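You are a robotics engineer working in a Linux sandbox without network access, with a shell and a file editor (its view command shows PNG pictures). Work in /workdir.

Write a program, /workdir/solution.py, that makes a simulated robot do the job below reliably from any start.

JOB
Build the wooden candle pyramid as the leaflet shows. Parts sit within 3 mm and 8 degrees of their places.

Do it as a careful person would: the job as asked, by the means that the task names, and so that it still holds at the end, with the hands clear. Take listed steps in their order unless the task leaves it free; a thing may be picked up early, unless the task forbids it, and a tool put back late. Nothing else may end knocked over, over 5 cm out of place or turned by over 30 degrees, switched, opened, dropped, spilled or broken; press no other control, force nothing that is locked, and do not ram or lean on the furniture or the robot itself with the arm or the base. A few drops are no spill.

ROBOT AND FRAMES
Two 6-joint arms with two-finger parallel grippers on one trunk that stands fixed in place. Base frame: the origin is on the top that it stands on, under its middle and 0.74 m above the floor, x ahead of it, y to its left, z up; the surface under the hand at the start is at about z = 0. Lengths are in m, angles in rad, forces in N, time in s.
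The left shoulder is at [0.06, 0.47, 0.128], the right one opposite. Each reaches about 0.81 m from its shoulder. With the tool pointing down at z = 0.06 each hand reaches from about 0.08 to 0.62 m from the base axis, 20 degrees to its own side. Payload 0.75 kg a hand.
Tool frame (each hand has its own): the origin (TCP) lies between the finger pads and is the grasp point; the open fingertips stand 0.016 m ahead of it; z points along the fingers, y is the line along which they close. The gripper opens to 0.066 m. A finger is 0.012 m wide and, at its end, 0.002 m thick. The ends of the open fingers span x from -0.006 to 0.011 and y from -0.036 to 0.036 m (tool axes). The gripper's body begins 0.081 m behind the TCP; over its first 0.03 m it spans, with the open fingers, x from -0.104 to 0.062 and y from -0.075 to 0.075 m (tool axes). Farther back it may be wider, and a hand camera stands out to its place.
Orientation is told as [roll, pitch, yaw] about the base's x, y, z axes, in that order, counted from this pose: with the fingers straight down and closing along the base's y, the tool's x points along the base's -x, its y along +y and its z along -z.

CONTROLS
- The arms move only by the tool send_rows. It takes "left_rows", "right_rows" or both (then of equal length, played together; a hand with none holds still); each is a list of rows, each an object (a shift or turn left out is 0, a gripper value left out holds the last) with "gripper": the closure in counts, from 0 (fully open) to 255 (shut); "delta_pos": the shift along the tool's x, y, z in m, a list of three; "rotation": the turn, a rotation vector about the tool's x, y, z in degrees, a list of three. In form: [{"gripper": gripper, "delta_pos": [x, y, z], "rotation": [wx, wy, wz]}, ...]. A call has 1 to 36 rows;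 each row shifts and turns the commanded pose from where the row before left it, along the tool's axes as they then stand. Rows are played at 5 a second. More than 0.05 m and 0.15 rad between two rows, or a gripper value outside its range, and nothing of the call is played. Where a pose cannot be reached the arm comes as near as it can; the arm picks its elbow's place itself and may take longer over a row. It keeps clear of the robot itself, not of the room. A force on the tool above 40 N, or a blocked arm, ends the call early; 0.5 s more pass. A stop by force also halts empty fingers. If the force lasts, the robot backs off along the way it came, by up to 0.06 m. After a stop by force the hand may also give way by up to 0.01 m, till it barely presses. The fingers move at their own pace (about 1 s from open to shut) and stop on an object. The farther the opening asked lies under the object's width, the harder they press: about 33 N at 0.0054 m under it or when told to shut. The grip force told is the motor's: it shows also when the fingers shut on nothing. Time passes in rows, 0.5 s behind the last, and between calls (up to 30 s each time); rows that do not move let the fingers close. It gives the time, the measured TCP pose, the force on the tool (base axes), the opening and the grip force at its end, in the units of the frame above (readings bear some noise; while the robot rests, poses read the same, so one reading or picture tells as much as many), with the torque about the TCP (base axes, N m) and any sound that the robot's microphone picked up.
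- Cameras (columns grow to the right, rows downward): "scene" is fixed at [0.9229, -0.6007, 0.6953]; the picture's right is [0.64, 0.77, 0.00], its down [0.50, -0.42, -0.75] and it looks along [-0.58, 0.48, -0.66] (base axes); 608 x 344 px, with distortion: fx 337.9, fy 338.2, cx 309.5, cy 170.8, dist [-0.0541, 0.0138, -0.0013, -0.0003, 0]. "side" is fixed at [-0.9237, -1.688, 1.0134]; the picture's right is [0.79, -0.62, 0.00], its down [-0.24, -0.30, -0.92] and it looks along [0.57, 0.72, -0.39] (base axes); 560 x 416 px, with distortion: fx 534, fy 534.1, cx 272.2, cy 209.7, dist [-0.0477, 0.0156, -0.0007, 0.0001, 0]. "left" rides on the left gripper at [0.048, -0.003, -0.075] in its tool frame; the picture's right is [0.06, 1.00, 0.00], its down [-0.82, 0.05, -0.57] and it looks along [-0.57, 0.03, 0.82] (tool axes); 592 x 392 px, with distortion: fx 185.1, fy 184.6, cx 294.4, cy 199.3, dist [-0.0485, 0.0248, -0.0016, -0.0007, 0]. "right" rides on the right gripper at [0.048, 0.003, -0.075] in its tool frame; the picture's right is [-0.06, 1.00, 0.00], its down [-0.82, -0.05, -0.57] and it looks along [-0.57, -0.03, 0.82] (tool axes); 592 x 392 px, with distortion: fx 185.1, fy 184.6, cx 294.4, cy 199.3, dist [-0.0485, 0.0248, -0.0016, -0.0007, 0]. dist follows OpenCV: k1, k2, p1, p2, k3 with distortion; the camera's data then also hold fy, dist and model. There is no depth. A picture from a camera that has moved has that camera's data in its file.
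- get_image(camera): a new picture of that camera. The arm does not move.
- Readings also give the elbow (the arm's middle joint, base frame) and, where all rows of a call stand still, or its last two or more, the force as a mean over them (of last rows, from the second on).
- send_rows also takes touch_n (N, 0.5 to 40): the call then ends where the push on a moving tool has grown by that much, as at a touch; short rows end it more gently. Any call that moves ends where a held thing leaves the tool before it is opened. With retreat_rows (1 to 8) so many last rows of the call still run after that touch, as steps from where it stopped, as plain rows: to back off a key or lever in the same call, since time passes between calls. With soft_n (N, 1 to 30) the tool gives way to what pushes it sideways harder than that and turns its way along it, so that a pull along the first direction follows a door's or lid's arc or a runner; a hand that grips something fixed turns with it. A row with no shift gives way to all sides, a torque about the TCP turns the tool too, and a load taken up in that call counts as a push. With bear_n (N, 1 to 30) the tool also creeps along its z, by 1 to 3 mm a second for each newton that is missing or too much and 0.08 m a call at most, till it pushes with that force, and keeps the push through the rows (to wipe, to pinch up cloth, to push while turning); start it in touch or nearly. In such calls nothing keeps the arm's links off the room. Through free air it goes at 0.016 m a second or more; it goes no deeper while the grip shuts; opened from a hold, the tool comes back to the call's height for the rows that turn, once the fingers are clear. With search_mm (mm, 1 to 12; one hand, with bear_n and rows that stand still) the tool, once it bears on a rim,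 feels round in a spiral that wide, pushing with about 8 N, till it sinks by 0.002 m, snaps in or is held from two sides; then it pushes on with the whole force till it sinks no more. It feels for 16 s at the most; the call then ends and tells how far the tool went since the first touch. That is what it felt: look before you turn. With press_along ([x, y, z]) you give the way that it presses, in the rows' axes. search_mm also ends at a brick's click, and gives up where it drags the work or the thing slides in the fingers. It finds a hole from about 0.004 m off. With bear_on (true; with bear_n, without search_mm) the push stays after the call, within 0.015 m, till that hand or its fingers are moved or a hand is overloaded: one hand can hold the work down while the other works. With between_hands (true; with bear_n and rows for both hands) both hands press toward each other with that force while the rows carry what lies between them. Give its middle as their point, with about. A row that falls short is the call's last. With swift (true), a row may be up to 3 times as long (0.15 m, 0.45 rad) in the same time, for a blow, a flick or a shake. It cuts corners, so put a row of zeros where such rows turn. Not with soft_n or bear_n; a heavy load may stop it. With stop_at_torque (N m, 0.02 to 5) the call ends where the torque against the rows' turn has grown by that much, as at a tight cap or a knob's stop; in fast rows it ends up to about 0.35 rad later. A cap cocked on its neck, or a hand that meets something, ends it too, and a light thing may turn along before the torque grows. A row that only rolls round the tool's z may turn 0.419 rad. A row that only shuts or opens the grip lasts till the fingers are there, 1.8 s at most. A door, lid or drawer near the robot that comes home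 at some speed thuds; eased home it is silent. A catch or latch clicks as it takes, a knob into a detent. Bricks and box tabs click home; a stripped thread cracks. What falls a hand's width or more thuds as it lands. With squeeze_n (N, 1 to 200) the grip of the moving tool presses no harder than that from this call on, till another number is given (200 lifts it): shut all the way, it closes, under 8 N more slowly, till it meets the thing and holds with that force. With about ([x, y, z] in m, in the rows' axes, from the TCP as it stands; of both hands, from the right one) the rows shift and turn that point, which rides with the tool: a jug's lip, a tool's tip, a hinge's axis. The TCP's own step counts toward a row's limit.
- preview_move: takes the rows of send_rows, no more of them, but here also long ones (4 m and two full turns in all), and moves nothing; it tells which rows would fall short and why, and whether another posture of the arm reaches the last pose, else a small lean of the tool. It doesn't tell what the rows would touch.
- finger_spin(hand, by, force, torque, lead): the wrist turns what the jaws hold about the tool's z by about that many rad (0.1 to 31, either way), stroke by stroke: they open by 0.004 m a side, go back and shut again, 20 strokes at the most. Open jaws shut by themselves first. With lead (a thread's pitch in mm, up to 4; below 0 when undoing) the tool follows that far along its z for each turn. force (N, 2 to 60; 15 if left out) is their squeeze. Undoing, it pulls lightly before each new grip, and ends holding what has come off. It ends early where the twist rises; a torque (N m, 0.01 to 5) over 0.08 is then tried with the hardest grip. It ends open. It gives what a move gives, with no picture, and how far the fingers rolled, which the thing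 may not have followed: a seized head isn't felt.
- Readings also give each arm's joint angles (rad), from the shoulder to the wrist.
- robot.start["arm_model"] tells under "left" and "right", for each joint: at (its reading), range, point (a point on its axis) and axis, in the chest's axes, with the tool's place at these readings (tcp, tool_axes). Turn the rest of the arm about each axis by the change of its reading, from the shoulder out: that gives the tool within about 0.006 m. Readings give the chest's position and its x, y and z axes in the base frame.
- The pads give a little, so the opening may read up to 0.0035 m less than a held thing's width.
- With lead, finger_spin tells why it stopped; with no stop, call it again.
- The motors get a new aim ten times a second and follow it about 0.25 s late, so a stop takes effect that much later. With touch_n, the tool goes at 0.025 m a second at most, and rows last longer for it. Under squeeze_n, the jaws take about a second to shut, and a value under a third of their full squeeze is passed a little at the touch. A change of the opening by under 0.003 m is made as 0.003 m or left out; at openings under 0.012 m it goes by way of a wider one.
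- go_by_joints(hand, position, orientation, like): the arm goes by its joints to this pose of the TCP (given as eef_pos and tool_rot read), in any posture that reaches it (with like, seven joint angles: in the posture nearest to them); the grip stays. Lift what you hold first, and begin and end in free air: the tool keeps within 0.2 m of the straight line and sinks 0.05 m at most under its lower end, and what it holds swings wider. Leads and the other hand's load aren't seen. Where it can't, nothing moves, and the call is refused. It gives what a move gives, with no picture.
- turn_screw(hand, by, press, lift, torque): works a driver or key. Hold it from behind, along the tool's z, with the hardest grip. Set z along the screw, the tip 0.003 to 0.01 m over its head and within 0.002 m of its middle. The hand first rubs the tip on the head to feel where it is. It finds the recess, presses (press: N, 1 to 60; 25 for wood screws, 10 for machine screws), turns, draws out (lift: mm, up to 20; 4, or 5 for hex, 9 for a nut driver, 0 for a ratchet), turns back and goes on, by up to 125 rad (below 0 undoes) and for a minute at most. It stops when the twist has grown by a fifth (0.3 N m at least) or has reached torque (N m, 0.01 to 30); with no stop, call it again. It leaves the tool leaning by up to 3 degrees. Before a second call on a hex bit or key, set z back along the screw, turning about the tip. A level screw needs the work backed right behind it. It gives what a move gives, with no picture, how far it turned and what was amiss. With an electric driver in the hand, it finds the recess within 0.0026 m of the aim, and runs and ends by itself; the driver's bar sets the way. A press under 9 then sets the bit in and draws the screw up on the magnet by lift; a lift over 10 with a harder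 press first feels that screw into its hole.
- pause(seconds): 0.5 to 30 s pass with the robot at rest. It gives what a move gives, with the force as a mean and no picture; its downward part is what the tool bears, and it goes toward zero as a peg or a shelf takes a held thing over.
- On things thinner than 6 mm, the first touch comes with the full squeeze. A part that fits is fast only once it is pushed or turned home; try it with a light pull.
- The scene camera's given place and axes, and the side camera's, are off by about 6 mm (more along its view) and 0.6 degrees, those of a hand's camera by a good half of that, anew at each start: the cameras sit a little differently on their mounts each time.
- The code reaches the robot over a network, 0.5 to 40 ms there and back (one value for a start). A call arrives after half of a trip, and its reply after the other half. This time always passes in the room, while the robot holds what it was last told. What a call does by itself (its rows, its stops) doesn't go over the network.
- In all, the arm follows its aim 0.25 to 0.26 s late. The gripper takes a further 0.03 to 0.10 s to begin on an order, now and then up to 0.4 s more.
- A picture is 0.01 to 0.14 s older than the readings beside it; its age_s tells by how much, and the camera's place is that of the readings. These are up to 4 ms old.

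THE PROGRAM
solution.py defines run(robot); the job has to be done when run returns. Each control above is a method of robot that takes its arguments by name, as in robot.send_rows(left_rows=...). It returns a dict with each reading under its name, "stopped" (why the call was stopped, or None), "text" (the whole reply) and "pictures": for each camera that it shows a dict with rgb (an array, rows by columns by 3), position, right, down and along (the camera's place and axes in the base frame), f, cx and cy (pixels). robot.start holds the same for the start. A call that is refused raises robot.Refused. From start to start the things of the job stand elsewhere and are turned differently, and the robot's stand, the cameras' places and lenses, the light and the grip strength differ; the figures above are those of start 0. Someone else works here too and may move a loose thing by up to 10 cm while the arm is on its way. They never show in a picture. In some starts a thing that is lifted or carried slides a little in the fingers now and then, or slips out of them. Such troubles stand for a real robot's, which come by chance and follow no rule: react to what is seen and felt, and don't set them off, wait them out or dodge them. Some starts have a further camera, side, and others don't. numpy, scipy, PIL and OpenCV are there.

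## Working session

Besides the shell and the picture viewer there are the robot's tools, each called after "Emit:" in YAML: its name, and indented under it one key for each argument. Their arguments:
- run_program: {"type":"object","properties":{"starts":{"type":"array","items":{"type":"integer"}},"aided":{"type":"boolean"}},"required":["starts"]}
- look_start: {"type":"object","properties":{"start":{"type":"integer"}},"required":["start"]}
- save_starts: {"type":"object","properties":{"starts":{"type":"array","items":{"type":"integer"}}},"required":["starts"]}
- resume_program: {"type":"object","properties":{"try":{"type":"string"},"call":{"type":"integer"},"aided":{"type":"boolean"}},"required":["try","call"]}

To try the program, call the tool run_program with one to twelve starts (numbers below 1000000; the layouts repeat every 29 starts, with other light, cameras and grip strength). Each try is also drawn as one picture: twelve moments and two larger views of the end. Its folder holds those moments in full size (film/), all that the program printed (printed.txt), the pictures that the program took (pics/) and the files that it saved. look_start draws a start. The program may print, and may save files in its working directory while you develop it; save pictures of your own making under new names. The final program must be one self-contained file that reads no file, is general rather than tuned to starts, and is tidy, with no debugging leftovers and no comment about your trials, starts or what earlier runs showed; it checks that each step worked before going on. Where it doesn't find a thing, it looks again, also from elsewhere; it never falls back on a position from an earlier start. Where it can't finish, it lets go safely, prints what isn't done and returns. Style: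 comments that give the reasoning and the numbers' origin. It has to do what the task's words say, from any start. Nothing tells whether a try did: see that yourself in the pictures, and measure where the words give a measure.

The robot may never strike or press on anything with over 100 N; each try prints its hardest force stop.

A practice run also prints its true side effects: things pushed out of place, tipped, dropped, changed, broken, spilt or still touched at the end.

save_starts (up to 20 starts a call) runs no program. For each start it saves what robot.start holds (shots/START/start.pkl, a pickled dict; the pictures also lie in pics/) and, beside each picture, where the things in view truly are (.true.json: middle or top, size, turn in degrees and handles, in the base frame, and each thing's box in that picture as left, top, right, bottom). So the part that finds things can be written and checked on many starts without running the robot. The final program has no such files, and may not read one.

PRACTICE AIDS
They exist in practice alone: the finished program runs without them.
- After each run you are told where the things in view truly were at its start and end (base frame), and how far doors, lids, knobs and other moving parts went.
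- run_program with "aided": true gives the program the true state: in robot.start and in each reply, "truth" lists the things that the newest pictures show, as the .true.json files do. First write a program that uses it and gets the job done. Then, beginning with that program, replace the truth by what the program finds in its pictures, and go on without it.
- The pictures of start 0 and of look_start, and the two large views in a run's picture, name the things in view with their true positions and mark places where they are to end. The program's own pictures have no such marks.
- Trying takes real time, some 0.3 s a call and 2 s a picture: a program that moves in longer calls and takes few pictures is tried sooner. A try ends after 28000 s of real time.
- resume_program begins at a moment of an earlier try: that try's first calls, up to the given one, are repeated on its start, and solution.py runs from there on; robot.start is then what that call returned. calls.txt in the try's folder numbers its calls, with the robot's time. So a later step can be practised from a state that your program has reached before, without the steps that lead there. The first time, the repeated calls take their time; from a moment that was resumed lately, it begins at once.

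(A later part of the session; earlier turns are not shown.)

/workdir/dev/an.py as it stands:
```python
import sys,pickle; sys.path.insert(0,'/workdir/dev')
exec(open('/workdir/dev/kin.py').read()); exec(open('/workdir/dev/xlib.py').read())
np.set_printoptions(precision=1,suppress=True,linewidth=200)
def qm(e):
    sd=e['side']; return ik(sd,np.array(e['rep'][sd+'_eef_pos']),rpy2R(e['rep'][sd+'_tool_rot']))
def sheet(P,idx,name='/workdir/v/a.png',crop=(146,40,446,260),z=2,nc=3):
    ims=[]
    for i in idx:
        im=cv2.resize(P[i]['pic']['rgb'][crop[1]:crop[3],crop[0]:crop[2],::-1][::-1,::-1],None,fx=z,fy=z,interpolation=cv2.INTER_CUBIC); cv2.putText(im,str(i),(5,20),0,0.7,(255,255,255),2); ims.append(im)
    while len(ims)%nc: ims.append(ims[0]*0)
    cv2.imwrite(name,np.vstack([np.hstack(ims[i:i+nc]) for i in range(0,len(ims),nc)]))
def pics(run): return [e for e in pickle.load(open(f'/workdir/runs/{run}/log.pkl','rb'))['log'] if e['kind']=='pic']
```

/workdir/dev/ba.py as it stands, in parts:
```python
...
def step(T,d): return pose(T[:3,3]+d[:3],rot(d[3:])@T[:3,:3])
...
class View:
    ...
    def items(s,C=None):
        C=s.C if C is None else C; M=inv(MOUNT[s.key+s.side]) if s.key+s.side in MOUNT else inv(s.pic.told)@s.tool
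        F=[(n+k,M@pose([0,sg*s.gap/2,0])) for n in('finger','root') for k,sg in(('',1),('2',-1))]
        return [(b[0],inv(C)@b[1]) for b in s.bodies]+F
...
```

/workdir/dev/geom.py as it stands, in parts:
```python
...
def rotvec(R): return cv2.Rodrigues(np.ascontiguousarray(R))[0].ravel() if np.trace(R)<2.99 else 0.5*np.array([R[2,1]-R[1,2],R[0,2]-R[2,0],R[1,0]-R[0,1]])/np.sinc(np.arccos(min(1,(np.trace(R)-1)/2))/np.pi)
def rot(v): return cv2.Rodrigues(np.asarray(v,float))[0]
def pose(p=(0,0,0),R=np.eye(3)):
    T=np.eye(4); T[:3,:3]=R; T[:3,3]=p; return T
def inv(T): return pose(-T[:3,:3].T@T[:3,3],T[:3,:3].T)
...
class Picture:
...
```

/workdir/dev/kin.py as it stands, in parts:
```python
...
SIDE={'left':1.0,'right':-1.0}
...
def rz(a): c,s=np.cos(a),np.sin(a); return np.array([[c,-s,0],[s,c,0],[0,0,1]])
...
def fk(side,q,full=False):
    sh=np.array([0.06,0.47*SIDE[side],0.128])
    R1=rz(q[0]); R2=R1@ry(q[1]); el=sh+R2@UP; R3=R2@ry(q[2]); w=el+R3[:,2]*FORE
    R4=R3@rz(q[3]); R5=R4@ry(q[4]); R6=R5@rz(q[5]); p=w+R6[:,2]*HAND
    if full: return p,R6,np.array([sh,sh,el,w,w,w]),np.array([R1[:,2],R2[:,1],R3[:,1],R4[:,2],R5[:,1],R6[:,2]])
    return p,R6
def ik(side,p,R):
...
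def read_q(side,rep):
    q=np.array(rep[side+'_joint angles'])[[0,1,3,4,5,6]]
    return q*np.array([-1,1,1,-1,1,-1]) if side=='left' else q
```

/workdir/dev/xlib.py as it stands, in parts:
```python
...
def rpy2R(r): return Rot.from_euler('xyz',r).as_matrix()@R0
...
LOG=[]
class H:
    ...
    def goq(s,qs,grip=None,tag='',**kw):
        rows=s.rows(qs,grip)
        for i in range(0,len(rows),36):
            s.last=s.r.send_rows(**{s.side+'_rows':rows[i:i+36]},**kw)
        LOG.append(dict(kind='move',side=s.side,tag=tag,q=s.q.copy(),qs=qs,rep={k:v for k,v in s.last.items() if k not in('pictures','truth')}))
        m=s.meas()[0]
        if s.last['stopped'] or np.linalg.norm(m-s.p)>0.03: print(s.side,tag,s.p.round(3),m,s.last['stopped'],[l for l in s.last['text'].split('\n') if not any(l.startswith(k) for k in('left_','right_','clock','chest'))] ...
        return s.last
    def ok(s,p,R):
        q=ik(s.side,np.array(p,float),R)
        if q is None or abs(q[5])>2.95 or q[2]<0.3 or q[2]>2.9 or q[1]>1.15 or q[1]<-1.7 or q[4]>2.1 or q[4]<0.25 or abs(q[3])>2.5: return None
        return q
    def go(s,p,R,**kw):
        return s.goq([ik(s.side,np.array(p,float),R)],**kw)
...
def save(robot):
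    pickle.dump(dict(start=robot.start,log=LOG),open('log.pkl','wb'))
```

View /workdir/v/a.png

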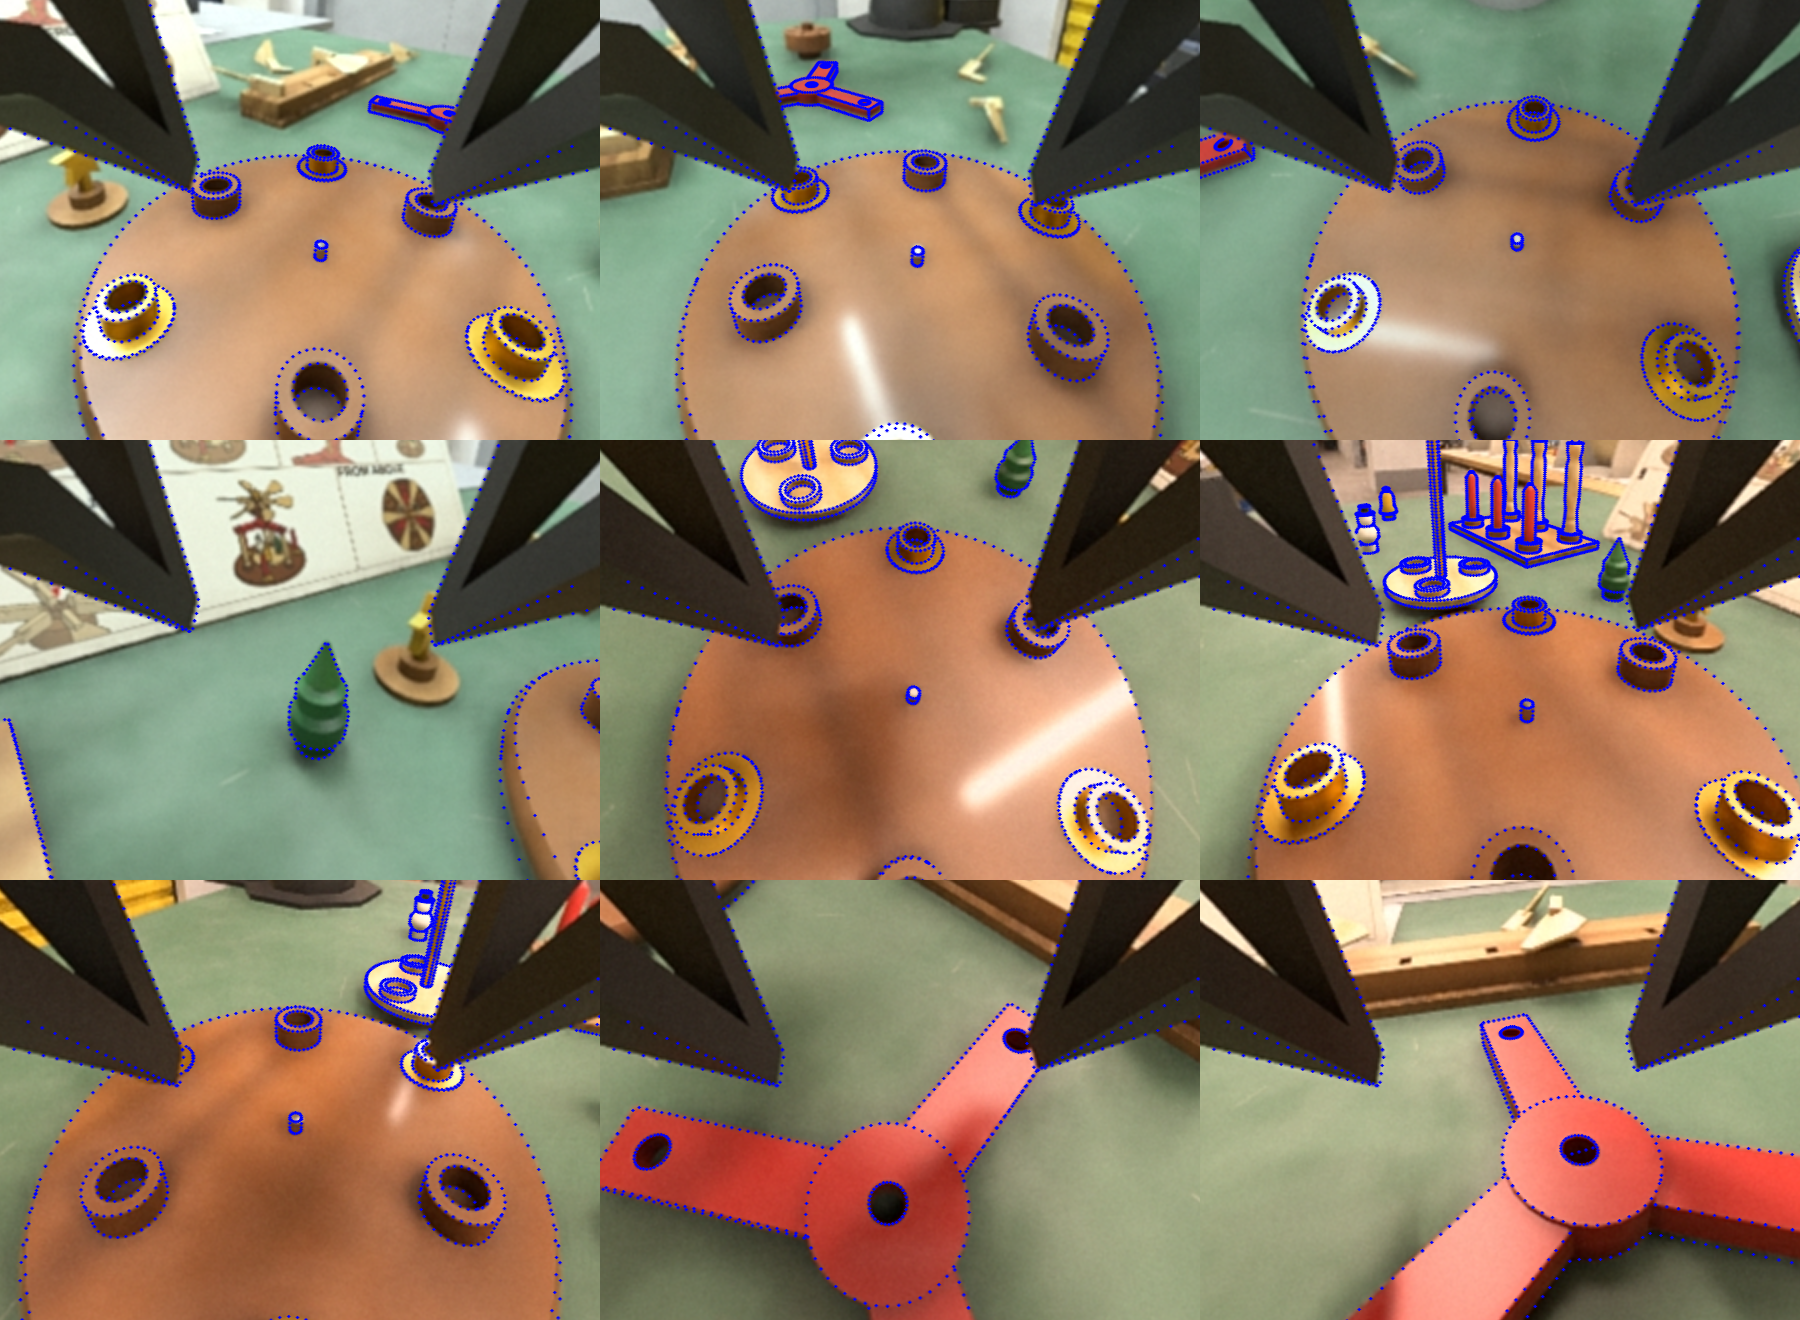

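```bash
cd /workdir; cat > dev/m4.py <<'E'
exec(open('/workdir/dev/ba.py').read())
L=pickle.load(open('runs/007_start17/log.pkl','rb'))['log']
P=[];last={};prev={}
for e in L:
    if e['kind']=='move': prev[e['side']]=last.get(e['side']); last[e['side']]=e
    else: e['mv']=last[e['side']]; e['pv']=prev[e['side']]; P.append(e)
Cs,Bn,M=pickle.load(open('dev/C17c.pkl','rb')); I=pickle.load(open('dev/I17.pkl','rb'))
NOM={'left':pose([.048,-.0029,-.0747],rot(np.radians([-28.08,-26.47,83.61]))),'right':pose([.048,.0029,-.0747],rot(np.radians([-26.86,-28.54,90.18])))}
np.set_printoptions(precision=1,linewidth=220)
D=[]
for i,(e,C) in enumerate(zip(P,Cs)):
    sd=e['side']; told=Picture(e['pic']).told; Tr=told@inv(NOM[sd]); Tt=C@inv(M['a'+sd])
    qr=ik(sd,Tr[:3,3],Tr[:3,:3]); qt=ik(sd,Tt[:3,3],Tt[:3,:3]); qj=read_q(sd,e['rep'])
    D.append((sd,qr,C,I[i][0],e['mv']['q'],e['pv']['q'] if e['pv'] else qr,qj,np.array(e['rep'][sd+'_eef_pos'])))
    if i%2==0 or i>48: print(i,np.degrees(qr).round(0),'dq',(qt-qr)*1e3,'cmd-rd',(e['mv']['q']-qr)*1e3,'dT',(Tt[:3,3]-Tr[:3,3])*1e3)
for sd in('left','right'):
    print(sd,'fk-eef',np.mean([fk(sd,d[6])[0]-d[7] for d in D if d[0]==sd],0)*1e3,'qj-qcam',np.mean([d[6]-d[1] for d in D if d[0]==sd],0)*1e3)
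pickle.dump(D,open('dev/D17.pkl','wb'))
E
python3 dev/m4.py
```

```text
0 [-62.  26.  74.   0.  79.  -0.] dq [ 23.2   0.3   1.5 -38.3  11.6   4.6] cmd-rd [  1.1  -3.2  39.3  -5.9 -18.9   6.2] dT [ 1.9  4.1 -0.5]
2 [-77.  17.  94.  28.  63. -85.] dq [ 28.2  -9.3  12.1 -39.8  -1.5   9.4] cmd-rd [ -2.5   7.3  22.9  -2.4 -14.1  -1.5] dT [ 4.6  7.8 -2.5]
4 [ -65.   30.   67.    5.   84. -119.] dq [ 25.1 -14.6  25.2 -36.3  -3.1   3. ] cmd-rd [ -2.2  -4.   33.8  -1.  -15.   -3.4] dT [ 2.1  7.4 -0.7]
6 [-61.  50.  35.   0. 112.   0.] dq [ 20.9  -0.5   4.2 -34.6   9.5  -0. ] cmd-rd [ -2.4 -16.4  46.9  -0.9 -24.8  -2.1] dT [ 2.5  4.2 -0.1]
8 [-11. -21. 130.  -1.  40.   0.] dq [ 23.8  18.9 -14.  -40.6  13.7   9.4] cmd-rd [-3.3 -8.2  9.8 18.8 -5.4 -7.6] dT [ 2.7  2.2 -2.1]
10 [  9.  -0. 107. -28.  70.  87.] dq [  5.   12.4 -15.1 -21.   13.  -21.7] cmd-rd [ -4.5  12.   -5.6  17.8  -4.6 -11.2] dT [ 3.1 -1.5  1.8]
12 [ -6.  12.  86.  -6.  84. 119.] dq [ 11.3   3.5  -1.  -26.3   8.9  -9.6] cmd-rd [-2.9  8.8  4.3 16.  -2.7  1. ] dT [-1.1 -0.5 -0.4]
14 [-14.  -1. 107.  -1.  74.   0.] dq [ 20.1  15.8 -12.  -30.1  14.1  -1.2] cmd-rd [ -5.1 -18.5   5.1  17.5   3.4  -2.6] dT [ 1.3  0.8 -1.8]
16 [-39.  -9. 119.  27.  67. -93.] dq [ 35.5   1.5   0.4 -36.9  -0.1  15. ] cmd-rd [-3.  10.2 11.2 11.3 -2.6 -2.7] dT [-0.2  6.3 -3.4]
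18 [ -19.    3.  101.    4.   78. -121.] dq [ 27.2   4.1   1.3 -33.1   7.7   5.9] cmd-rd [-2.2  8.7  9.2 17.3 -0.5  0.5] dT [-1.   3.8 -2.1]
20 [-14.  15.  86.  -1.  95.   0.] dq [ 18.1  14.4 -12.6 -28.3  14.9  -3.1] cmd-rd [-3.2  7.6 12.1 16.4 -5.1 -4.1] dT [ 1.   0.9 -1.4]
22 [-46. -37. 137.   0.  49.  -1.] dq [ 47.4  13.9  -5.  -62.9   9.8  40.6] cmd-rd [  4.1 -10.7   8.   -1.2   2.7  11.1] dT [ 2.5  1.9 -2.4]
24 [-20. -11. 114. -27.  75.  90.] dq [ 16.7   7.5  -2.2 -31.9  12.   -4.2] cmd-rd [ 0.5  8.5  9.4  6.4 -2.1  2. ] dT [ 0.5 -0.8  1.1]
26 [-41.   2.  96.  -5.  84. 120.] dq [ 17.4  -3.4  10.2 -30.1   5.7  -2.9] cmd-rd [2.7 9.4 9.5 0.7 2.2 8.5] dT [-2.4  2.3 -1.1]
28 [-41.  30.  72.  -0.  77.  -0.] dq [ 20.4   6.9  -7.4 -34.3  14.2   0.8] cmd-rd [ 1.2  2.9 20.2  3.9 -8.2  3.2] dT [ 1.5  3.3 -1.1]
30 [-53.  20.  92.  28.  61. -82.] dq [ 26.6  -1.7   4.7 -36.5   0.3   8. ] cmd-rd [-3.2  8.2 13.8  5.3 -5.7 -1.2] dT [ 2.6  7.7 -3.3]
32 [ -42.   31.   72.    5.   79. -117.] dq [ 25.   -5.6  13.1 -35.8   1.4   3.9] cmd-rd [-5.8  4.6 16.3  9.3  0.6 -5.4] dT [ 0.6  6.6 -1.4]
34 [-41.  52.  34.  -0. 110.  -0.] dq [ 19.9  14.1 -20.8 -32.3  21.4  -0.9] cmd-rd [ -2.8 -12.1  33.8   4.2 -16.3   0.4] dT [ 2.   3.9 -0.9]
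36 [-30. -49. 161.   1.  35.  -2.] dq [ 54.2  26.7  -5.1 -75.1  -4.9  60.7] cmd-rd [ 21.9  14.1  -1.3 -18.6  14.2  42.1] dT [ 2.3  1.3 -2.7]
38 [  1. -24. 145. -31.  61. 103.] dq [  8.   14.2  -4.9 -30.4   3.8 -11.8] cmd-rd [ -1.8  13.6   3.6  18.5  -3.9 -12.5] dT [ 2.7 -3.   0.9]
40 [-25. -17. 135.  -6.  63. 121.] dq [ 16.    3.4   3.4 -27.9   7.   -5.3] cmd-rd [ 4.5 18.7  5.3 11.4 -0.9 10.4] dT [-2.4 -0.4 -1.1]
42 [  8. -12. 132.  -1.  60.  -0.] dq [ 20.8  27.3 -16.9 -31.   12.9  -0.7] cmd-rd [ 2.7  3.9  3.2 17.2  2.1  0.8] dT [ 2.3  0.3 -2.5]
44 [ -18.  -19.  143.   30.   56. -101.] dq [ 38.3   2.5   2.  -27.3  -7.5  41.5] cmd-rd [ 8.7 18.6 -0.9 18.5 -1.2  8.9] dT [-2.4  5.  -3. ]
46 [   4.  -12.  132.    4.   63. -121.] dq [ 27.9  -2.   11.6 -28.8 -10.1  39.7] cmd-rd [-2.   7.6  7.5 26.1 -2.5 -6.7] dT [-2.5  1.6 -2.8]
48 [  8.   2. 119.  -1.  76.  -0.] dq [-15.8  -9.2  -6.7   3.3  18.6 -65.7] cmd-rd [ 1.3 17.7 -4.9 20.8 -3.6  1.1] dT [-0.5 -3.7  4.9]
49 [66. 48. 37. -0. 96.  0.] dq [ 29.9   6.3   2.1 -42.4 -41.3  28.6] cmd-rd [ -0.5  -2.4  10.4   7.2 -11.9  -7.6] dT [-4.6 10.6 -3.8]
50 [ 66.  16. 100.  -1.  32.   1.] dq [ 34.3  10.9 -11.5 -56.3 -33.   42. ] cmd-rd [ -2.3   1.5  13.4  26.1  -4.8 -20. ] dT [-7.8 13.   2.5]
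51 [ 53.  32.  70.  25.  70. -78.] dq [ 34.8  -1.5  10.9 -43.  -49.4  27.8] cmd-rd [-4.  12.  -2.1  8.8  5.3  0. ] dT [-6.   8.8 -4.7]
52 [ 79.  33.  69. -26.  70.  78.] dq [ 26.8  12.4 -12.  -42.5 -28.9  26.9] cmd-rd [-1.6  1.6 10.   8.1 -8.9 -2.8] dT [-6.2 12.7  1.4]
53 [ 48.  11. 110.  -0.  57.   1.] dq [ 34.6   1.    8.8 -43.9 -43.2  35.5] cmd-rd [-1.7  8.  10.1  6.6  0.2 -9.1] dT [-0.8  8.2 -2.2]
54 [ 34.   5. 124.  35.  47. -95.] dq [ 37.9  -6.4  14.5 -36.8 -49.2  27.8] cmd-rd [-6.8 11.9  4.8 -3.2  4.4 -1.3] dT [-3.5  3.9 -3.8]
55 [ 62.   5. 124. -35.  47.  95.] dq [ 30.6  -2.8   8.6 -42.  -39.4  31.9] cmd-rd [  2.3  11.5  -0.5  16.4   3.  -13.5] dT [-4.  12.3  1.3]
56 [  46.   10.  112.    6.   59. -119.] dq [ 39.2  -9.3  23.7 -42.2 -54.1  39.2] cmd-rd [ 0.5 11.3  7.3  3.3 -2.  -5.6] dT [-3.4  6.  -3.2]
57 [ 49.  10. 112.  -6.  60. 120.] dq [ 20.1 -13.6  28.3 -25.5 -60.   16.9] cmd-rd [-3.9  4.2 18.7  4.1 -5.8 -6.3] dT [-0.7  5.1 -1.9]
58 [48. 23. 93. -0. 81.  0.] dq [ 27.6 -30.3  54.5 -32.7 -93.9  27.3] cmd-rd [-3.4 13.5 12.8  5.1 -7.6 -5.7] dT [-1.5  5.  -4.7]
left fk-eef [-0.  0.  0.] qj-qcam [ 4.1 -1.1  3.3 -0.4 -0.2  4.9]
right fk-eef [ 0.1 -0.   0.1] qj-qcam [-0.9 -4.8  3.6  2.2  0.7 -3.3]
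```

```bash
cd /workdir; cat > dev/m5.py <<'E'
exec(open('/workdir/dev/ba.py').read())
from scipy.optimize import least_squares
D=pickle.load(open('dev/D17.pkl','rb')); Cs,Bn,M=pickle.load(open('dev/C17c.pkl','rb'))
np.set_printoptions(precision=1,linewidth=220)
def grav(sd,q):
    p,R,o,ax=fk(sd,q,True); g=np.array([0,0,-9.81])
    m=[(0.8,(o[1]+o[2])/2,1),(0.75,(o[2]+o[3])/2,2),(0.9,o[3]+R[:,2]*0.09+R[:,0]*0.005,5)]
    return np.array([sum(mm*np.cross(c-o[j],g)@ax[j] for mm,c,top in m if top>=j) for j in range(6)])
def model(x,d,terms):
    sd,q=d[0],d[1]; k=0; dq=np.zeros(6); Bo=np.eye(4); Mo=M['a'+sd]; tau=grav(sd,q); pr=[]; Tl=np.eye(4)
    for t in terms:
        if t=='off': dq=dq+x[k:k+6]; n=6; s=0.05
        if t=='grav': dq=dq+x[k:k+6]*tau; n=6; s=0.02
        if t=='dir': dq=dq+x[k:k+6]*np.clip((d[4]-d[5])/0.03,-1,1); n=6; s=0.01
        if t=='gsign': dq=dq+x[k:k+6]*np.tanh(tau/0.1); n=6; s=0.01
        if t=='gain': dq=dq+x[k:k+6]*(q-[0,0.2,1.6,0,1.2,0]); n=6; s=0.02
        if t=='sin': dq=dq+x[k:k+6]*np.sin(q)+x[k+6:k+12]*np.cos(q); n=12; s=0.02
        if t=='base': Bo=pose(x[k:k+3],rot(x[k+3:k+6])); n=6; s=0.01
        if t=='bpos': Bo=pose(x[k:k+3]); n=3; s=0.01
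        if t=='mount': Mo=step(Mo,x[k:k+6]); n=6; s=0.01
        pr+=list(x[k:k+n]/s); k+=n
    return Bo@pose(*fk(sd,q+dq))@Mo,np.array(pr)
NP=dict(off=6,grav=6,dir=6,gsign=6,gain=6,sin=12,base=6,bpos=3,mount=6)
for sd in('left','right'):
  S=[d for i,d in enumerate(D) if d[0]==sd and i not in(48,58,46,44)]
  Ws=[np.linalg.cholesky(np.linalg.inv(np.linalg.inv(d[3]/4+np.eye(6))+np.diag([2e-4**2]*3+[1e-3**2]*3))).T for d in S]
  def err(x,terms):
    E=[]
    for d in S:
        C,pr=model(x,d,terms); E.append(np.r_[d[2][:3,3]-C[:3,3],rotvec(d[2][:3,:3]@C[:3,:3].T)])
    return np.array(E),pr
  for terms in (['off','bpos'],['off','bpos','mount'],['off','base','mount'],['off','bpos','mount','grav'],['off','bpos','mount','dir'],['off','bpos','mount','gain'],['off','bpos','mount','gsign'],['off','bpos','mount','grav','dir'],['off','bpos','mount','grav','gsign'],['off','base','mount','grav','dir','gsign','sin']):
    def f(x):
        E,pr=err(x,terms); return np.r_[np.concatenate([W@e for W,e in zip(Ws,E)]),pr]
    r=least_squares(f,np.zeros(sum(NP[t] for t in terms)),x_scale=0.01); E,_=err(r.x,terms)
    tip=np.array([e[:3]+np.cross(e[3:],d[2][:3,2]*0.13) for e,d in zip(E,S)])
    print(sd,terms,'chi',round(np.sqrt(2*r.cost/6/len(S)),2),'tip mm',tip.std(0)*1e3,'rot',E[:,3:].std(0)*1e3); print('     ',r.x*1e3)
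E
python3 dev/m5.py
```

```text
left ['off', 'bpos'] chi 2.39 tip mm [1.2 1.2 0.8] rot [3.6 2.5 2.1]
      [ 10.6  -4.5   0.3 -31.2  16.7 -10.7   3.9   2.4  -3. ]
left ['off', 'bpos', 'mount'] chi 0.86 tip mm [0.3 0.3 0.4] rot [2.2 1.8 1. ]
      [ 10.7  -5.2   5.7 -31.3   9.8  -9.7   3.2   2.8  -0.3  -2.1   0.1   1.6   1.2   3.5  -0.4]
left ['off', 'base', 'mount'] chi 0.55 tip mm [0.3 0.3 0.3] rot [1.3 1.8 1.1]
      [ 11.2  -8.6   5.5 -30.5  10.   -9.7   2.3   2.9   0.5   1.2   6.7  -0.5  -1.9   0.1   1.7   0.9   2.2  -0.4]
left ['off', 'bpos', 'mount', 'grav'] chi 0.78 tip mm [0.3 0.3 0.4] rot [2.3 1.7 1. ]
      [ 10.8  -0.6   5.1 -31.4   9.3  -9.6   2.9   3.    0.3  -2.1   0.1   1.7   1.3   3.1  -0.4  -0.   -0.5  -0.1   1.9  -1.3   0.2]
left ['off', 'bpos', 'mount', 'dir'] chi 0.84 tip mm [0.3 0.3 0.4] rot [2.2 1.8 1. ]
      [ 10.8  -4.9   5.4 -31.3   9.9  -9.6   3.1   2.8  -0.4  -2.1   0.1   1.5   1.2   3.5  -0.4   0.1  -0.7  -0.5   0.1  -0.2  -0.2]
left ['off', 'bpos', 'mount', 'gain'] chi 0.79 tip mm [0.3 0.3 0.4] rot [2.3 1.7 0.9]
      [ 11.   -3.6   5.8 -31.3   8.6  -9.5   3.    2.8   0.5  -2.1   0.1   1.8   1.3   3.   -0.4   0.3  -2.7  -0.5  -1.3   0.3   0.1]
left ['off', 'bpos', 'mount', 'gsign'] chi 0.85 tip mm [0.3 0.3 0.4] rot [2.2 1.8 1.1]
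      [ 10.6  -6.8   5.7 -31.4   9.8  -9.7   3.3   2.8  -0.2  -2.1   0.1   1.7   1.2   3.2  -0.4   0.    1.5   0.2   0.9  -0.1   3.4]
left ['off', 'bpos', 'mount', 'grav', 'dir'] chi 0.77 tip mm [0.3 0.3 0.4] rot [2.3 1.7 1. ]
      [ 10.8  -0.8   5.3 -31.5   9.6  -9.6   3.    3.    0.1  -2.1   0.1   1.6   1.2   3.   -0.4   0.   -0.4  -0.2   2.6  -2.1   0.1   0.1  -0.2  -0.2   0.1  -0.4  -0. ]
left ['off', 'bpos', 'mount', 'grav', 'gsign'] chi 0.77 tip mm [0.3 0.3 0.4] rot [2.2 1.7 1. ]
      [ 10.8  -4.7   4.3 -31.5   9.2  -9.6   3.    3.    0.4  -2.1   0.1   1.7   1.3   3.   -0.4   0.   -0.5   0.1  -5.8  -1.2   0.3   0.    4.3   0.2   2.4   0.    0.7]
left ['off', 'base', 'mount', 'grav', 'dir', 'gsign', 'sin'] chi 0.48 tip mm [0.3 0.2 0.3] rot [1.3 1.8 0.9]
      [ 12.3  -5.    7.3 -31.6   5.8  -9.4   2.4   2.7   0.4   1.4   6.5  -0.5  -1.9   0.1   1.4   1.1   2.2  -0.4   0.   -1.3  -0.1   0.6   2.   -0.4   0.1  -0.5  -0.3   0.5  -0.1   0.3   0.    2.8   0.3   3.4  -0.3  -1.1
   0.6   6.5  -0.5   7.2   3.4   0.2  -0.6   0.2   1.2   0.7   0.3   0.3]
right ['off', 'bpos'] chi 2.98 tip mm [1.1 1.5 0.9] rot [6.  2.6 2. ]
      [ 14.9   3.6  -2.5 -42.1 -31.1  13.8  -7.    3.9  -1. ]
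right ['off', 'bpos', 'mount'] chi 0.89 tip mm [0.1 0.3 0.2] rot [5.6 2.5 2.3]
      [ 12.5  10.3  -8.4 -40.8 -37.5  10.8 -10.    0.9   2.   -1.7  -0.    3.   -1.4   0.3   0.4]
right ['off', 'base', 'mount'] chi 0.89 tip mm [0.1 0.3 0.2] rot [6.  2.6 2.2]
      [ 15.7   7.2  -8.2 -40.7 -37.2  10.7  -8.6   0.9   0.9  -2.6   1.5  -3.4  -1.7  -0.    3.   -1.3  -0.3   0.4]
right ['off', 'bpos', 'mount', 'grav'] chi 0.78 tip mm [0.2 0.2 0.3] rot [5.9 2.4 1.9]
      [ 14.3   4.    6.1 -40.8 -35.4  12.5  -9.    0.9   1.2  -1.6   0.    2.8  -0.8  -0.3   0.5  -0.    0.7  -4.2   2.7   4.2  -0.4]
right ['off', 'bpos', 'mount', 'dir'] chi 0.79 tip mm [0.1 0.2 0.3] rot [5.6 2.4 2.1]
      [ 13.3  10.8  -6.5 -40.7 -39.4  12.3  -9.5   0.8   3.1  -1.7  -0.    3.3  -1.2  -0.3   0.5  -0.   -0.1   0.3  -0.5   0.5   1.9]
right ['off', 'bpos', 'mount', 'gain'] chi 0.7 tip mm [0.2 0.2 0.3] rot [5.7 2.4 1.8]
      [ 14.1   8.8  -8.8 -40.6 -35.1  12.6  -8.9   0.8   1.5  -1.6   0.    2.7  -0.7   0.2   0.5   0.3   6.1   4.8   0.2   4.1   0.8]
right ['off', 'bpos', 'mount', 'gsign'] chi 0.86 tip mm [0.2 0.3 0.3] rot [6.1 2.5 2.2]
      [ 13.8   9.1  -6.3 -40.7 -37.5  12.   -9.2   1.    2.5  -1.6   0.    3.3  -0.9  -1.    0.5   0.    0.4  -0.3   1.7  -0.5  -1.6]
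right ['off', 'bpos', 'mount', 'grav', 'dir'] chi 0.7 tip mm [0.1 0.2 0.3] rot [5.6 2.4 1.8]
      [ 15.2   1.3   9.5 -41.3 -36.9  14.   -8.5   1.    1.2  -1.5  -0.1   2.5  -1.1  -0.    0.6   0.    1.   -4.5  -1.4   2.2  -0.2  -0.1  -1.2  -1.   -0.   -0.3   1.4]
right ['off', 'bpos', 'mount', 'grav', 'gsign'] chi 0.75 tip mm [0.2 0.2 0.3] rot [5.8 2.2 1.9]
      [ 14.1   3.9   7.3 -40.7 -35.2  12.3  -9.1   0.8   1.3  -1.6   0.    2.9  -0.9  -0.1   0.5  -0.    0.7  -4.8  -7.8   0.9  -0.4  -0.    0.2   0.3   2.8   1.7  -0.9]
right ['off', 'base', 'mount', 'grav', 'dir', 'gsign', 'sin'] chi 0.43 tip mm [0.1 0.1 0.2] rot [4.3 2.4 1. ]
      [  6.8  -9.1   3.6 -43.8 -29.6  14.3  -6.8   1.7   0.2   3.   -1.3  -2.8  -1.6  -0.1   1.9  -1.4   2.1   0.6  -0.    2.9  -4.5  -2.7  -1.8   0.   -0.4  -2.1  -2.9  -0.1  -3.2   0.    0.   -0.4   0.1  -1.3   2.9   0.1
  11.5  -1.    3.2  -2.7   1.9   0.3   4.1  -1.8  -7.9   2.2 -10.5  -0.8]
```

```bash
cd /workdir
cat > /tmp/a.py <<'E'
exec(open('/workdir/dev/an.py').read())
L=pickle.load(open('runs/008_start17/log.pkl','rb'))['log']
for e in L:
    if e['kind']=='move' and e['tag'] in('go','A','B','A4','B4','fine','grip') and e['side']=='right':
        print(e['tag'],round(e['rep']['clock'],1),(qm(e)-e['q'])*1e3,(np.array(e['rep']['right_eef_pos'])-fk('right',e['q'])[0])*1e3,e['rep']['right_ft_force'])
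print(L[5]['rep']['text'])
E
python3 /tmp/a.py
```

```text
go 4.3 [ 1.1 23.7 -1.3 -9.8  0.7 13.4] [  1.8   0.9 -11.4] [3.8, 6.2, 1.6]
B 5.2 [ -0.5  -8.5 -14.1 -13.    1.8  -0.3] [3.5 1.4 9. ] [0.8, 0.9, 1.6]
A 6.1 [10.  26.8 11.3 -7.3  6.9 16.3] [ -4.3   0.3 -18.4] [-0.2, -0.7, -2.8]
B 7.1 [  4.9 -14.4   0.  -13.6 -10.9   8.2] [0.7 1.4 7.6] [0.3, 0.8, 1.7]
A 8.0 [ 8.  33.   7.2 -5.7  4.9 12.7] [ -2.8   1.3 -19.7] [-1.0, 0.0, -1.9]
B 8.9 [  2.8  -8.1  -9.2 -12.8  -8.    5.9] [2.4 2.7 7.7] [0.9, 0.5, 1.2]
A 9.8 [ 5.5 27.5 12.  -6.3  3.5  9.9] [ -2.3  -0.4 -18.7] [0.1, 0.8, -3.2]
B 10.8 [ -3.7  -9.7 -12.5  -9.   -0.7  -3.7] [4.3 1.  9.2] [0.8, 0.3, 1.9]
A 11.7 [ 4.8 28.6 12.6 -2.3  4.8  5.1] [ -2.7  -0.5 -19.6] [0.5, 0.2, -2.8]
B 12.7 [  3.5 -16.1   3.7 -14.8 -12.5   3.9] [1.1 0.4 7.2] [0.5, 0.3, 2.2]
A 13.6 [ 6.8 26.3 12.7 -7.1  4.1  9.8] [ -2.9  -0.4 -18.4] [0.0, 0.0, -2.0]
B4 15.1 [  1.5 -10.3  -4.3  -8.7  -8.5   0.6] [1.8 1.7 7.1] [0.1, 0.3, 2.0]
A4 16.7 [ 9.9 27.7 10.8 -7.7  5.6 11.2] [ -4.    0.6 -18.5] [-0.4, -0.6, -2.7]
B4 18.2 [  2.8 -15.1  -1.3  -6.9  -6.9   0.9] [0.4 1.1 8.2] [0.7, 0.7, 2.1]
A4 19.7 [ 7.5 26.8  5.  -5.2  7.2  7.5] [ -2.8   1.  -16. ] [0.4, 1.1, -3.0]
B4 21.2 [ 0.1 -9.6 -7.2 -7.  -1.2 -3.1] [1.8 1.  7.3] [0.4, 0.8, 1.8]
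A4 22.8 [ 6.2 27.8  4.2 -9.5 11.1  7. ] [ -1.9  -0.1 -16.5] [0.3, -0.4, -3.0]
fine 23.5 [ 4.7 29.   3.2 -9.1 11.9  5.2] [ -1.2  -0.3 -16.8] [-0.2, 0.7, -3.2]
fine 24.2 [ 5.1 29.   3.7 -7.7 12.3  5.4] [ -1.7  -0.2 -17.1] [-0.1, -0.5, -3.1]
fine 24.9 [ 4.5 23.9  3.9 -5.8  3.2  4.6] [ -1.    0.9 -13.8] [2.0, 3.6, -1.6]
fine 25.6 [ 4.3 24.4  4.8 -6.1  2.8  4.4] [ -0.9   0.8 -14.4] [1.7, 3.4, -1.4]
fine 26.4 [ 4.4 25.7  4.1 -4.5  5.2  4.3] [ -1.2   0.8 -15. ] [0.2, 0.5, -1.5]
fine 27.1 [ 4.1 26.8  1.9 -3.3  7.3  4.9] [ -1.1   1.  -14.9] [0.0, -0.1, -4.6]
fine 27.8 [ 3.  26.6  3.1 -2.4  7.2  4.1] [ -1.    0.6 -15.3] [-0.3, 0.8, -2.1]
fine 28.5 [  2.9  25.1   4.4 -10.2  -1.7   3.4] [  0.8   0.9 -14.2] [3.9, 4.3, 0.7]
fine 29.3 [ 3.9 26.   4.5 -9.2  0.3  4.3] [  0.1   1.  -14.9] [1.1, 2.3, -2.3]
fine 30.0 [ 5.1 26.3  6.2 -8.4  1.3  5.7] [ -0.8   1.  -15.8] [0.3, 0.4, -1.5]
fine 30.7 [ 5.1 27.9  2.3 -7.9  5.6  7.8] [ -0.7   1.2 -15.5] [-0.5, -0.6, -2.4]
fine 31.4 [ 4.3 28.   3.8 -4.5  5.   5.8] [ -0.9   1.2 -16.1] [0.9, 1.6, -2.8]
fine 32.1 [ 2.8 27.8  4.3 -3.8  0.6  5.8] [ -0.    1.4 -15.8] [1.3, 2.4, -1.3]
fine 32.9 [ 2.  26.6  6.6 -4.2  0.5  6.2] [  0.    0.7 -16.1] [1.6, 2.0, -0.9]
fine 33.6 [ 2.1 28.2  5.3 -8.3  3.1  6.8] [  0.5   0.3 -16.6] [0.4, 0.7, -2.2]
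fine 34.3 [  3.7  29.4   3.1 -12.6   6.    7.9] [  0.5   0.5 -16.6] [-1.3, -0.2, -3.9]
fine 35.0 [  4.6  27.7   5.4 -14.   -0.7  10.6] [  0.6   1.1 -16. ] [2.2, 2.9, -0.3]
fine 35.8 [  5.3  26.6   6.6 -11.5   0.3  10.5] [ -0.3   1.2 -16. ] [1.2, 1.5, -1.8]
fine 36.5 [ 3.9 27.2  6.8 -8.9  2.4  8.4] [ -0.2   0.7 -16.7] [-0.6, 0.4, -3.0]
fine 37.2 [ 4.3 28.4  2.7 -7.4  3.2  8.6] [ -0.1   1.6 -15.8] [0.9, 2.7, -0.2]
fine 37.9 [ 3.9 28.4  3.2 -8.   0.8 11.3] [  0.3   1.8 -15.7] [1.2, 3.1, -1.7]
fine 38.6 [ 3.5 28.2  5.4 -6.  -0.4  8.8] [  0.1   1.6 -16.4] [1.4, 2.5, -2.8]
fine 39.4 [ 2.2 28.1  4.3 -4.8  3.9  9.4] [  0.2   1.  -16.3] [0.6, 1.8, -1.4]
fine 40.1 [ 3.4 29.   2.4 -3.8  7.9 10.5] [ -0.5   1.2 -16.5] [-0.8, -0.5, -4.3]
grip 41.1 [ 3.7 28.1  2.  -5.2  7.1 10. ] [ -0.4   1.3 -15.8] [-0.3, 0.7, -3.9]
grip 42.2 [ 4.1 26.8  2.9 -9.   5.1  5.8] [  0.    1.1 -15.3] [0.5, 1.1, -2.5]
grip 43.4 [ 3.6 27.   0.7 -8.7  7.1  5.2] [  0.2   1.1 -14.7] [1.5, 1.9, -2.4]
grip 44.5 [ 3.4 26.4  0.1 -8.5  7.3  4.9] [  0.3   1.1 -14.2] [2.3, 4.3, 0.9]
grip 45.7 [ 3.4 25.7  0.8 -9.6  1.3  5.8] [  0.9   1.7 -13.5] [2.1, 3.8, -0.8]
grip 46.8 [  3.1  24.6   1.3 -10.6   1.7   4.5] [  1.    1.3 -13.2] [0.8, 1.0, -2.1]
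grip 47.9 [ 2.2 25.2 -0.7 -8.6 -1.8  2.6] [  1.7   2.1 -12.3] [1.9, 3.5, -0.7]
grip 50.5 [  3.3  24.    2.  -11.9  -5.3   5.8] [  1.6   2.1 -12.4] [1.7, 1.5, 0.9]
clock: 8.0
left_eef_pos: [0.2491, 0.4008, 0.2483]
left_tool_rot: [-0.008, 0.004, 0.0]
left_ft_force: [2.8, -1.6, 1.9]
left_moment: [0.02, 0.07, 0.02]
left_finger_gap: 0.066
left_gripper_force: 0.0
left_joint angles: [0.34, -0.518, 0.0, 1.99, 0.009, 1.672, 0.34]
left_elbow: [-0.0309, 0.5021, 0.4179]
right_eef_pos: [0.3272, -0.0487, 0.1803]
right_tool_rot: [0.0, -0.455, 0.997]
right_ft_force: [-1.0, 0.0, -1.9]
right_moment: [-0.11, 0.13, -0.04]
right_finger_gap: 0.066
right_gripper_force: 0.1
right_joint angles: [1.007, 0.192, 0.0, 1.552, -0.005, 0.944, 0.012]
right_elbow: [0.122, -0.372, 0.4109]
right joints allow a turn about the tool's z of: [2.967, -2.967]
chest position: [-0.0, -0.0, 0.1279]
chest axes: [[1.0, 0.0, 0.0], [0.0, 1.0, 0.0], [0.0, 0.0, 1.0]]
```

```bash
cd /workdir; cat > /tmp/a.py <<'E'
exec(open('/workdir/dev/an.py').read())
ims=[]
for s in range(30):
    S=pickle.load(open(f'shots/{s}/start.pkl','rb'))
    for sd in('left','right'):
        im=S['pictures'][sd]['rgb'][::-1,::-1][150:,40:-40]; im=cv2.resize(im[:,:,::-1],None,fx=0.5,fy=0.5,interpolation=cv2.INTER_AREA); cv2.putText(im,f'{s}{sd[0]}',(3,14),0,0.5,(255,255,255),1); ims.append(im)
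cv2.imwrite('v/a.png',np.vstack([np.hstack(ims[i:i+6]) for i in range(0,60,6)]))
E
python3 /tmp/a.py
```

```text
(no output)
```

View /workdir/v/a.png

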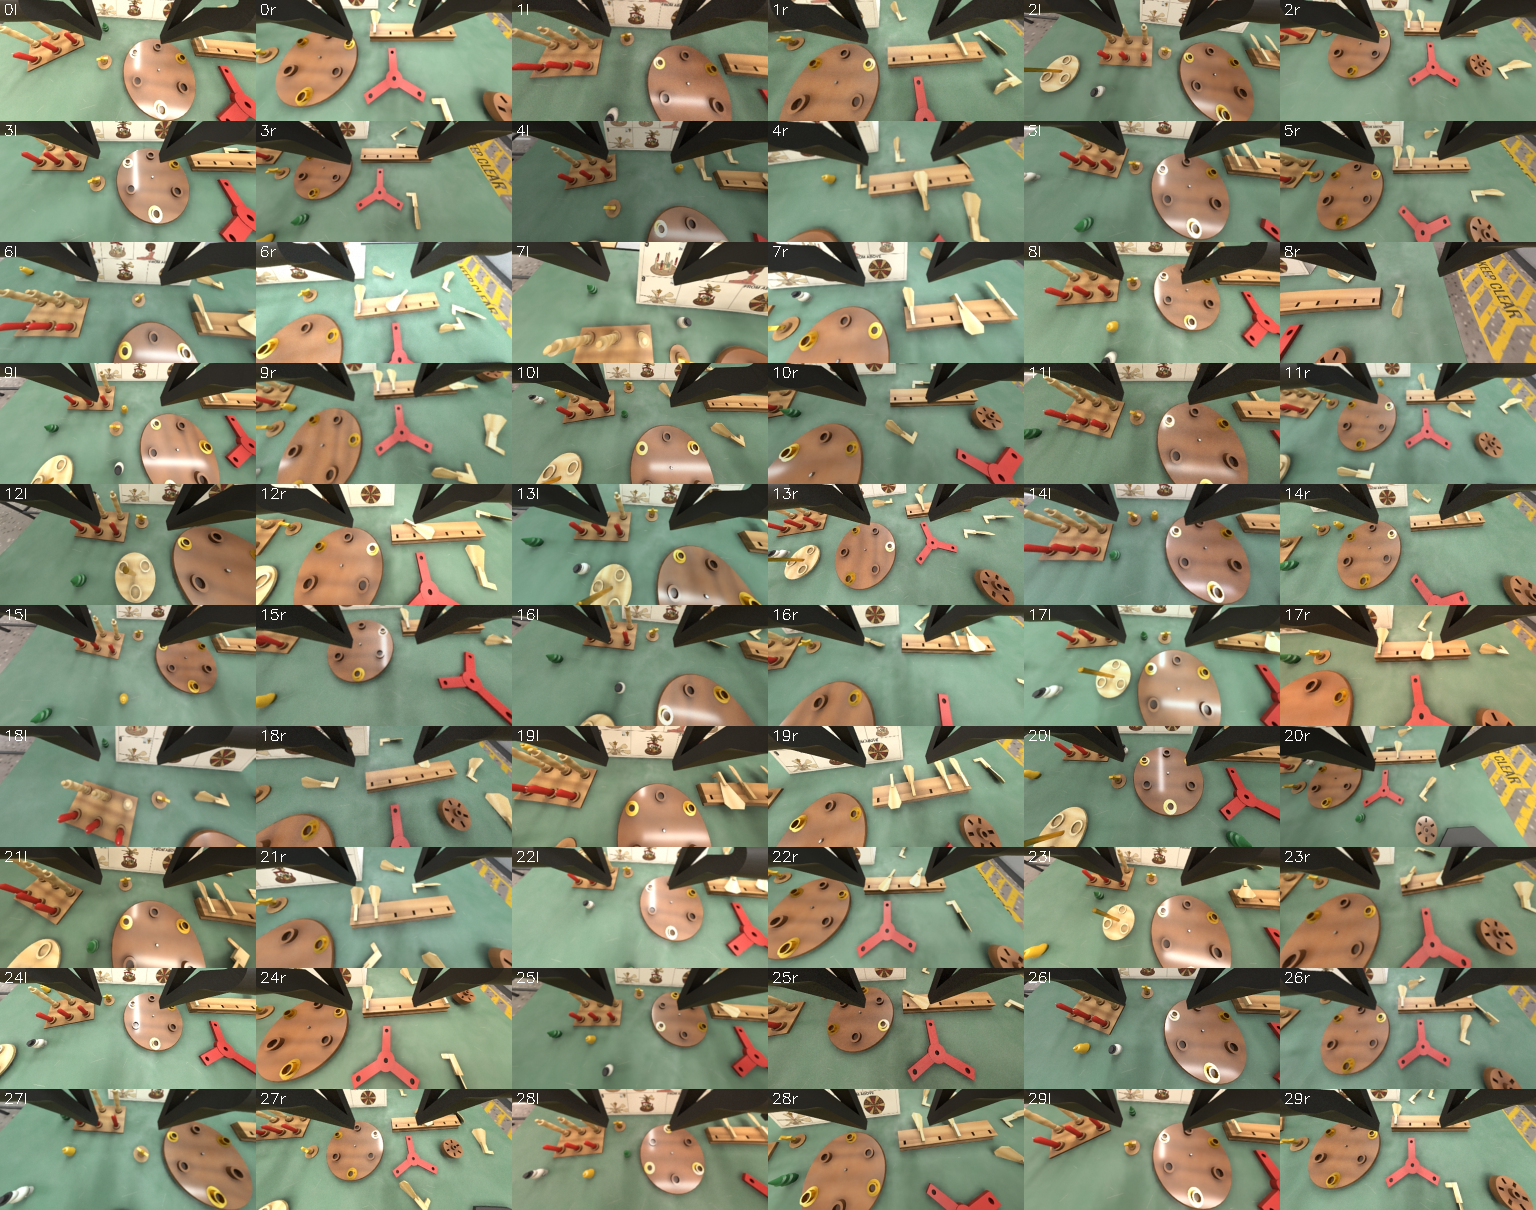

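```bash
cd /workdir; cat > /tmp/a.py <<'E'
exec(open('/workdir/dev/an.py').read())
for sd in('left','right'):
    A=np.array([np.r_[S[sd+'_eef_pos'],S[sd+'_tool_rot']] for S in [pickle.load(open(f'shots/{s}/start.pkl','rb')) for s in range(40)]])*1e3
    print(A.min(0),A.max(0))
E
python3 /tmp/a.py
cat > dev/x4.py <<'E'
def run(robot):
    rng=np.random.default_rng(1)
    for sd in('left','right'):
        A=H(robot,sd); g=SIDE[sd]
        p=A.p+[0,0,0.02]
        A.last=robot.go_by_joints(hand=sd,position=p.tolist(),orientation=[0,0,0]); A.p,A.R=p,rpy2R([0,0,0]); A.q=ik(sd,A.p,A.R)
        LOG.append(dict(kind='move',side=sd,tag='sync',q=A.q.copy(),rep={k:v for k,v in A.last.items() if k not in('pictures','truth')}))
        A.go([A.p[0],A.p[1],max(A.p[2],0.25)],A.R)
        for k in range(8):
            while True:
                p=np.array([rng.uniform(0.15,0.42),g*rng.uniform(0.05,0.45),rng.uniform(0.2,0.27)]); h=np.arctan2(p[1]-0.47*g,p[0]-0.06)
                q=A.ok(p,rz(h+rng.uniform(-0.7,0.7))@rpy2R([0,-rng.uniform(0,0.7),0]))
                if q is not None and 0.25<np.hypot(p[0]-0.06,p[1]-0.47*g) and q[2]>0.6: break
            A.goq([q],tag='go')
            for j in range(4):
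                d=rng.choice([-1,1],6)*0.03
                for s in(1,-1):
                    q0=A.q.copy(); A.goq([q0+(q+s*d-q0)*t for t in(0.4,0.7,0.9,1)],tag='step'); LOG[-1]['dir']=s*np.sign(d)
        for k in range(12): A.goq([q],tag='hold1')
        for k in range(8): A.goq([q]*8,tag='hold8')
        for k in range(4):
            A.last=robot.pause(seconds=2); LOG.append(dict(kind='move',side=sd,tag='pause',q=A.q.copy(),rep={k:v for k,v in A.last.items() if k not in('pictures','truth')}))
        A.go([0.25,0.4*g,0.25],rpy2R([0,0,0]))
    save(robot)
E
cat dev/kin.py dev/xlib.py dev/x4.py > solution.py
```

```text
[289.6  15.9 213.8   3.    5.   -2. ] [420.4 315.8 280.8  14.   11.    2. ]
[ 273.2 -471.   212.5  -14.     5.     0. ] [396.    2.4 313.   -2.   11.    4. ]
```

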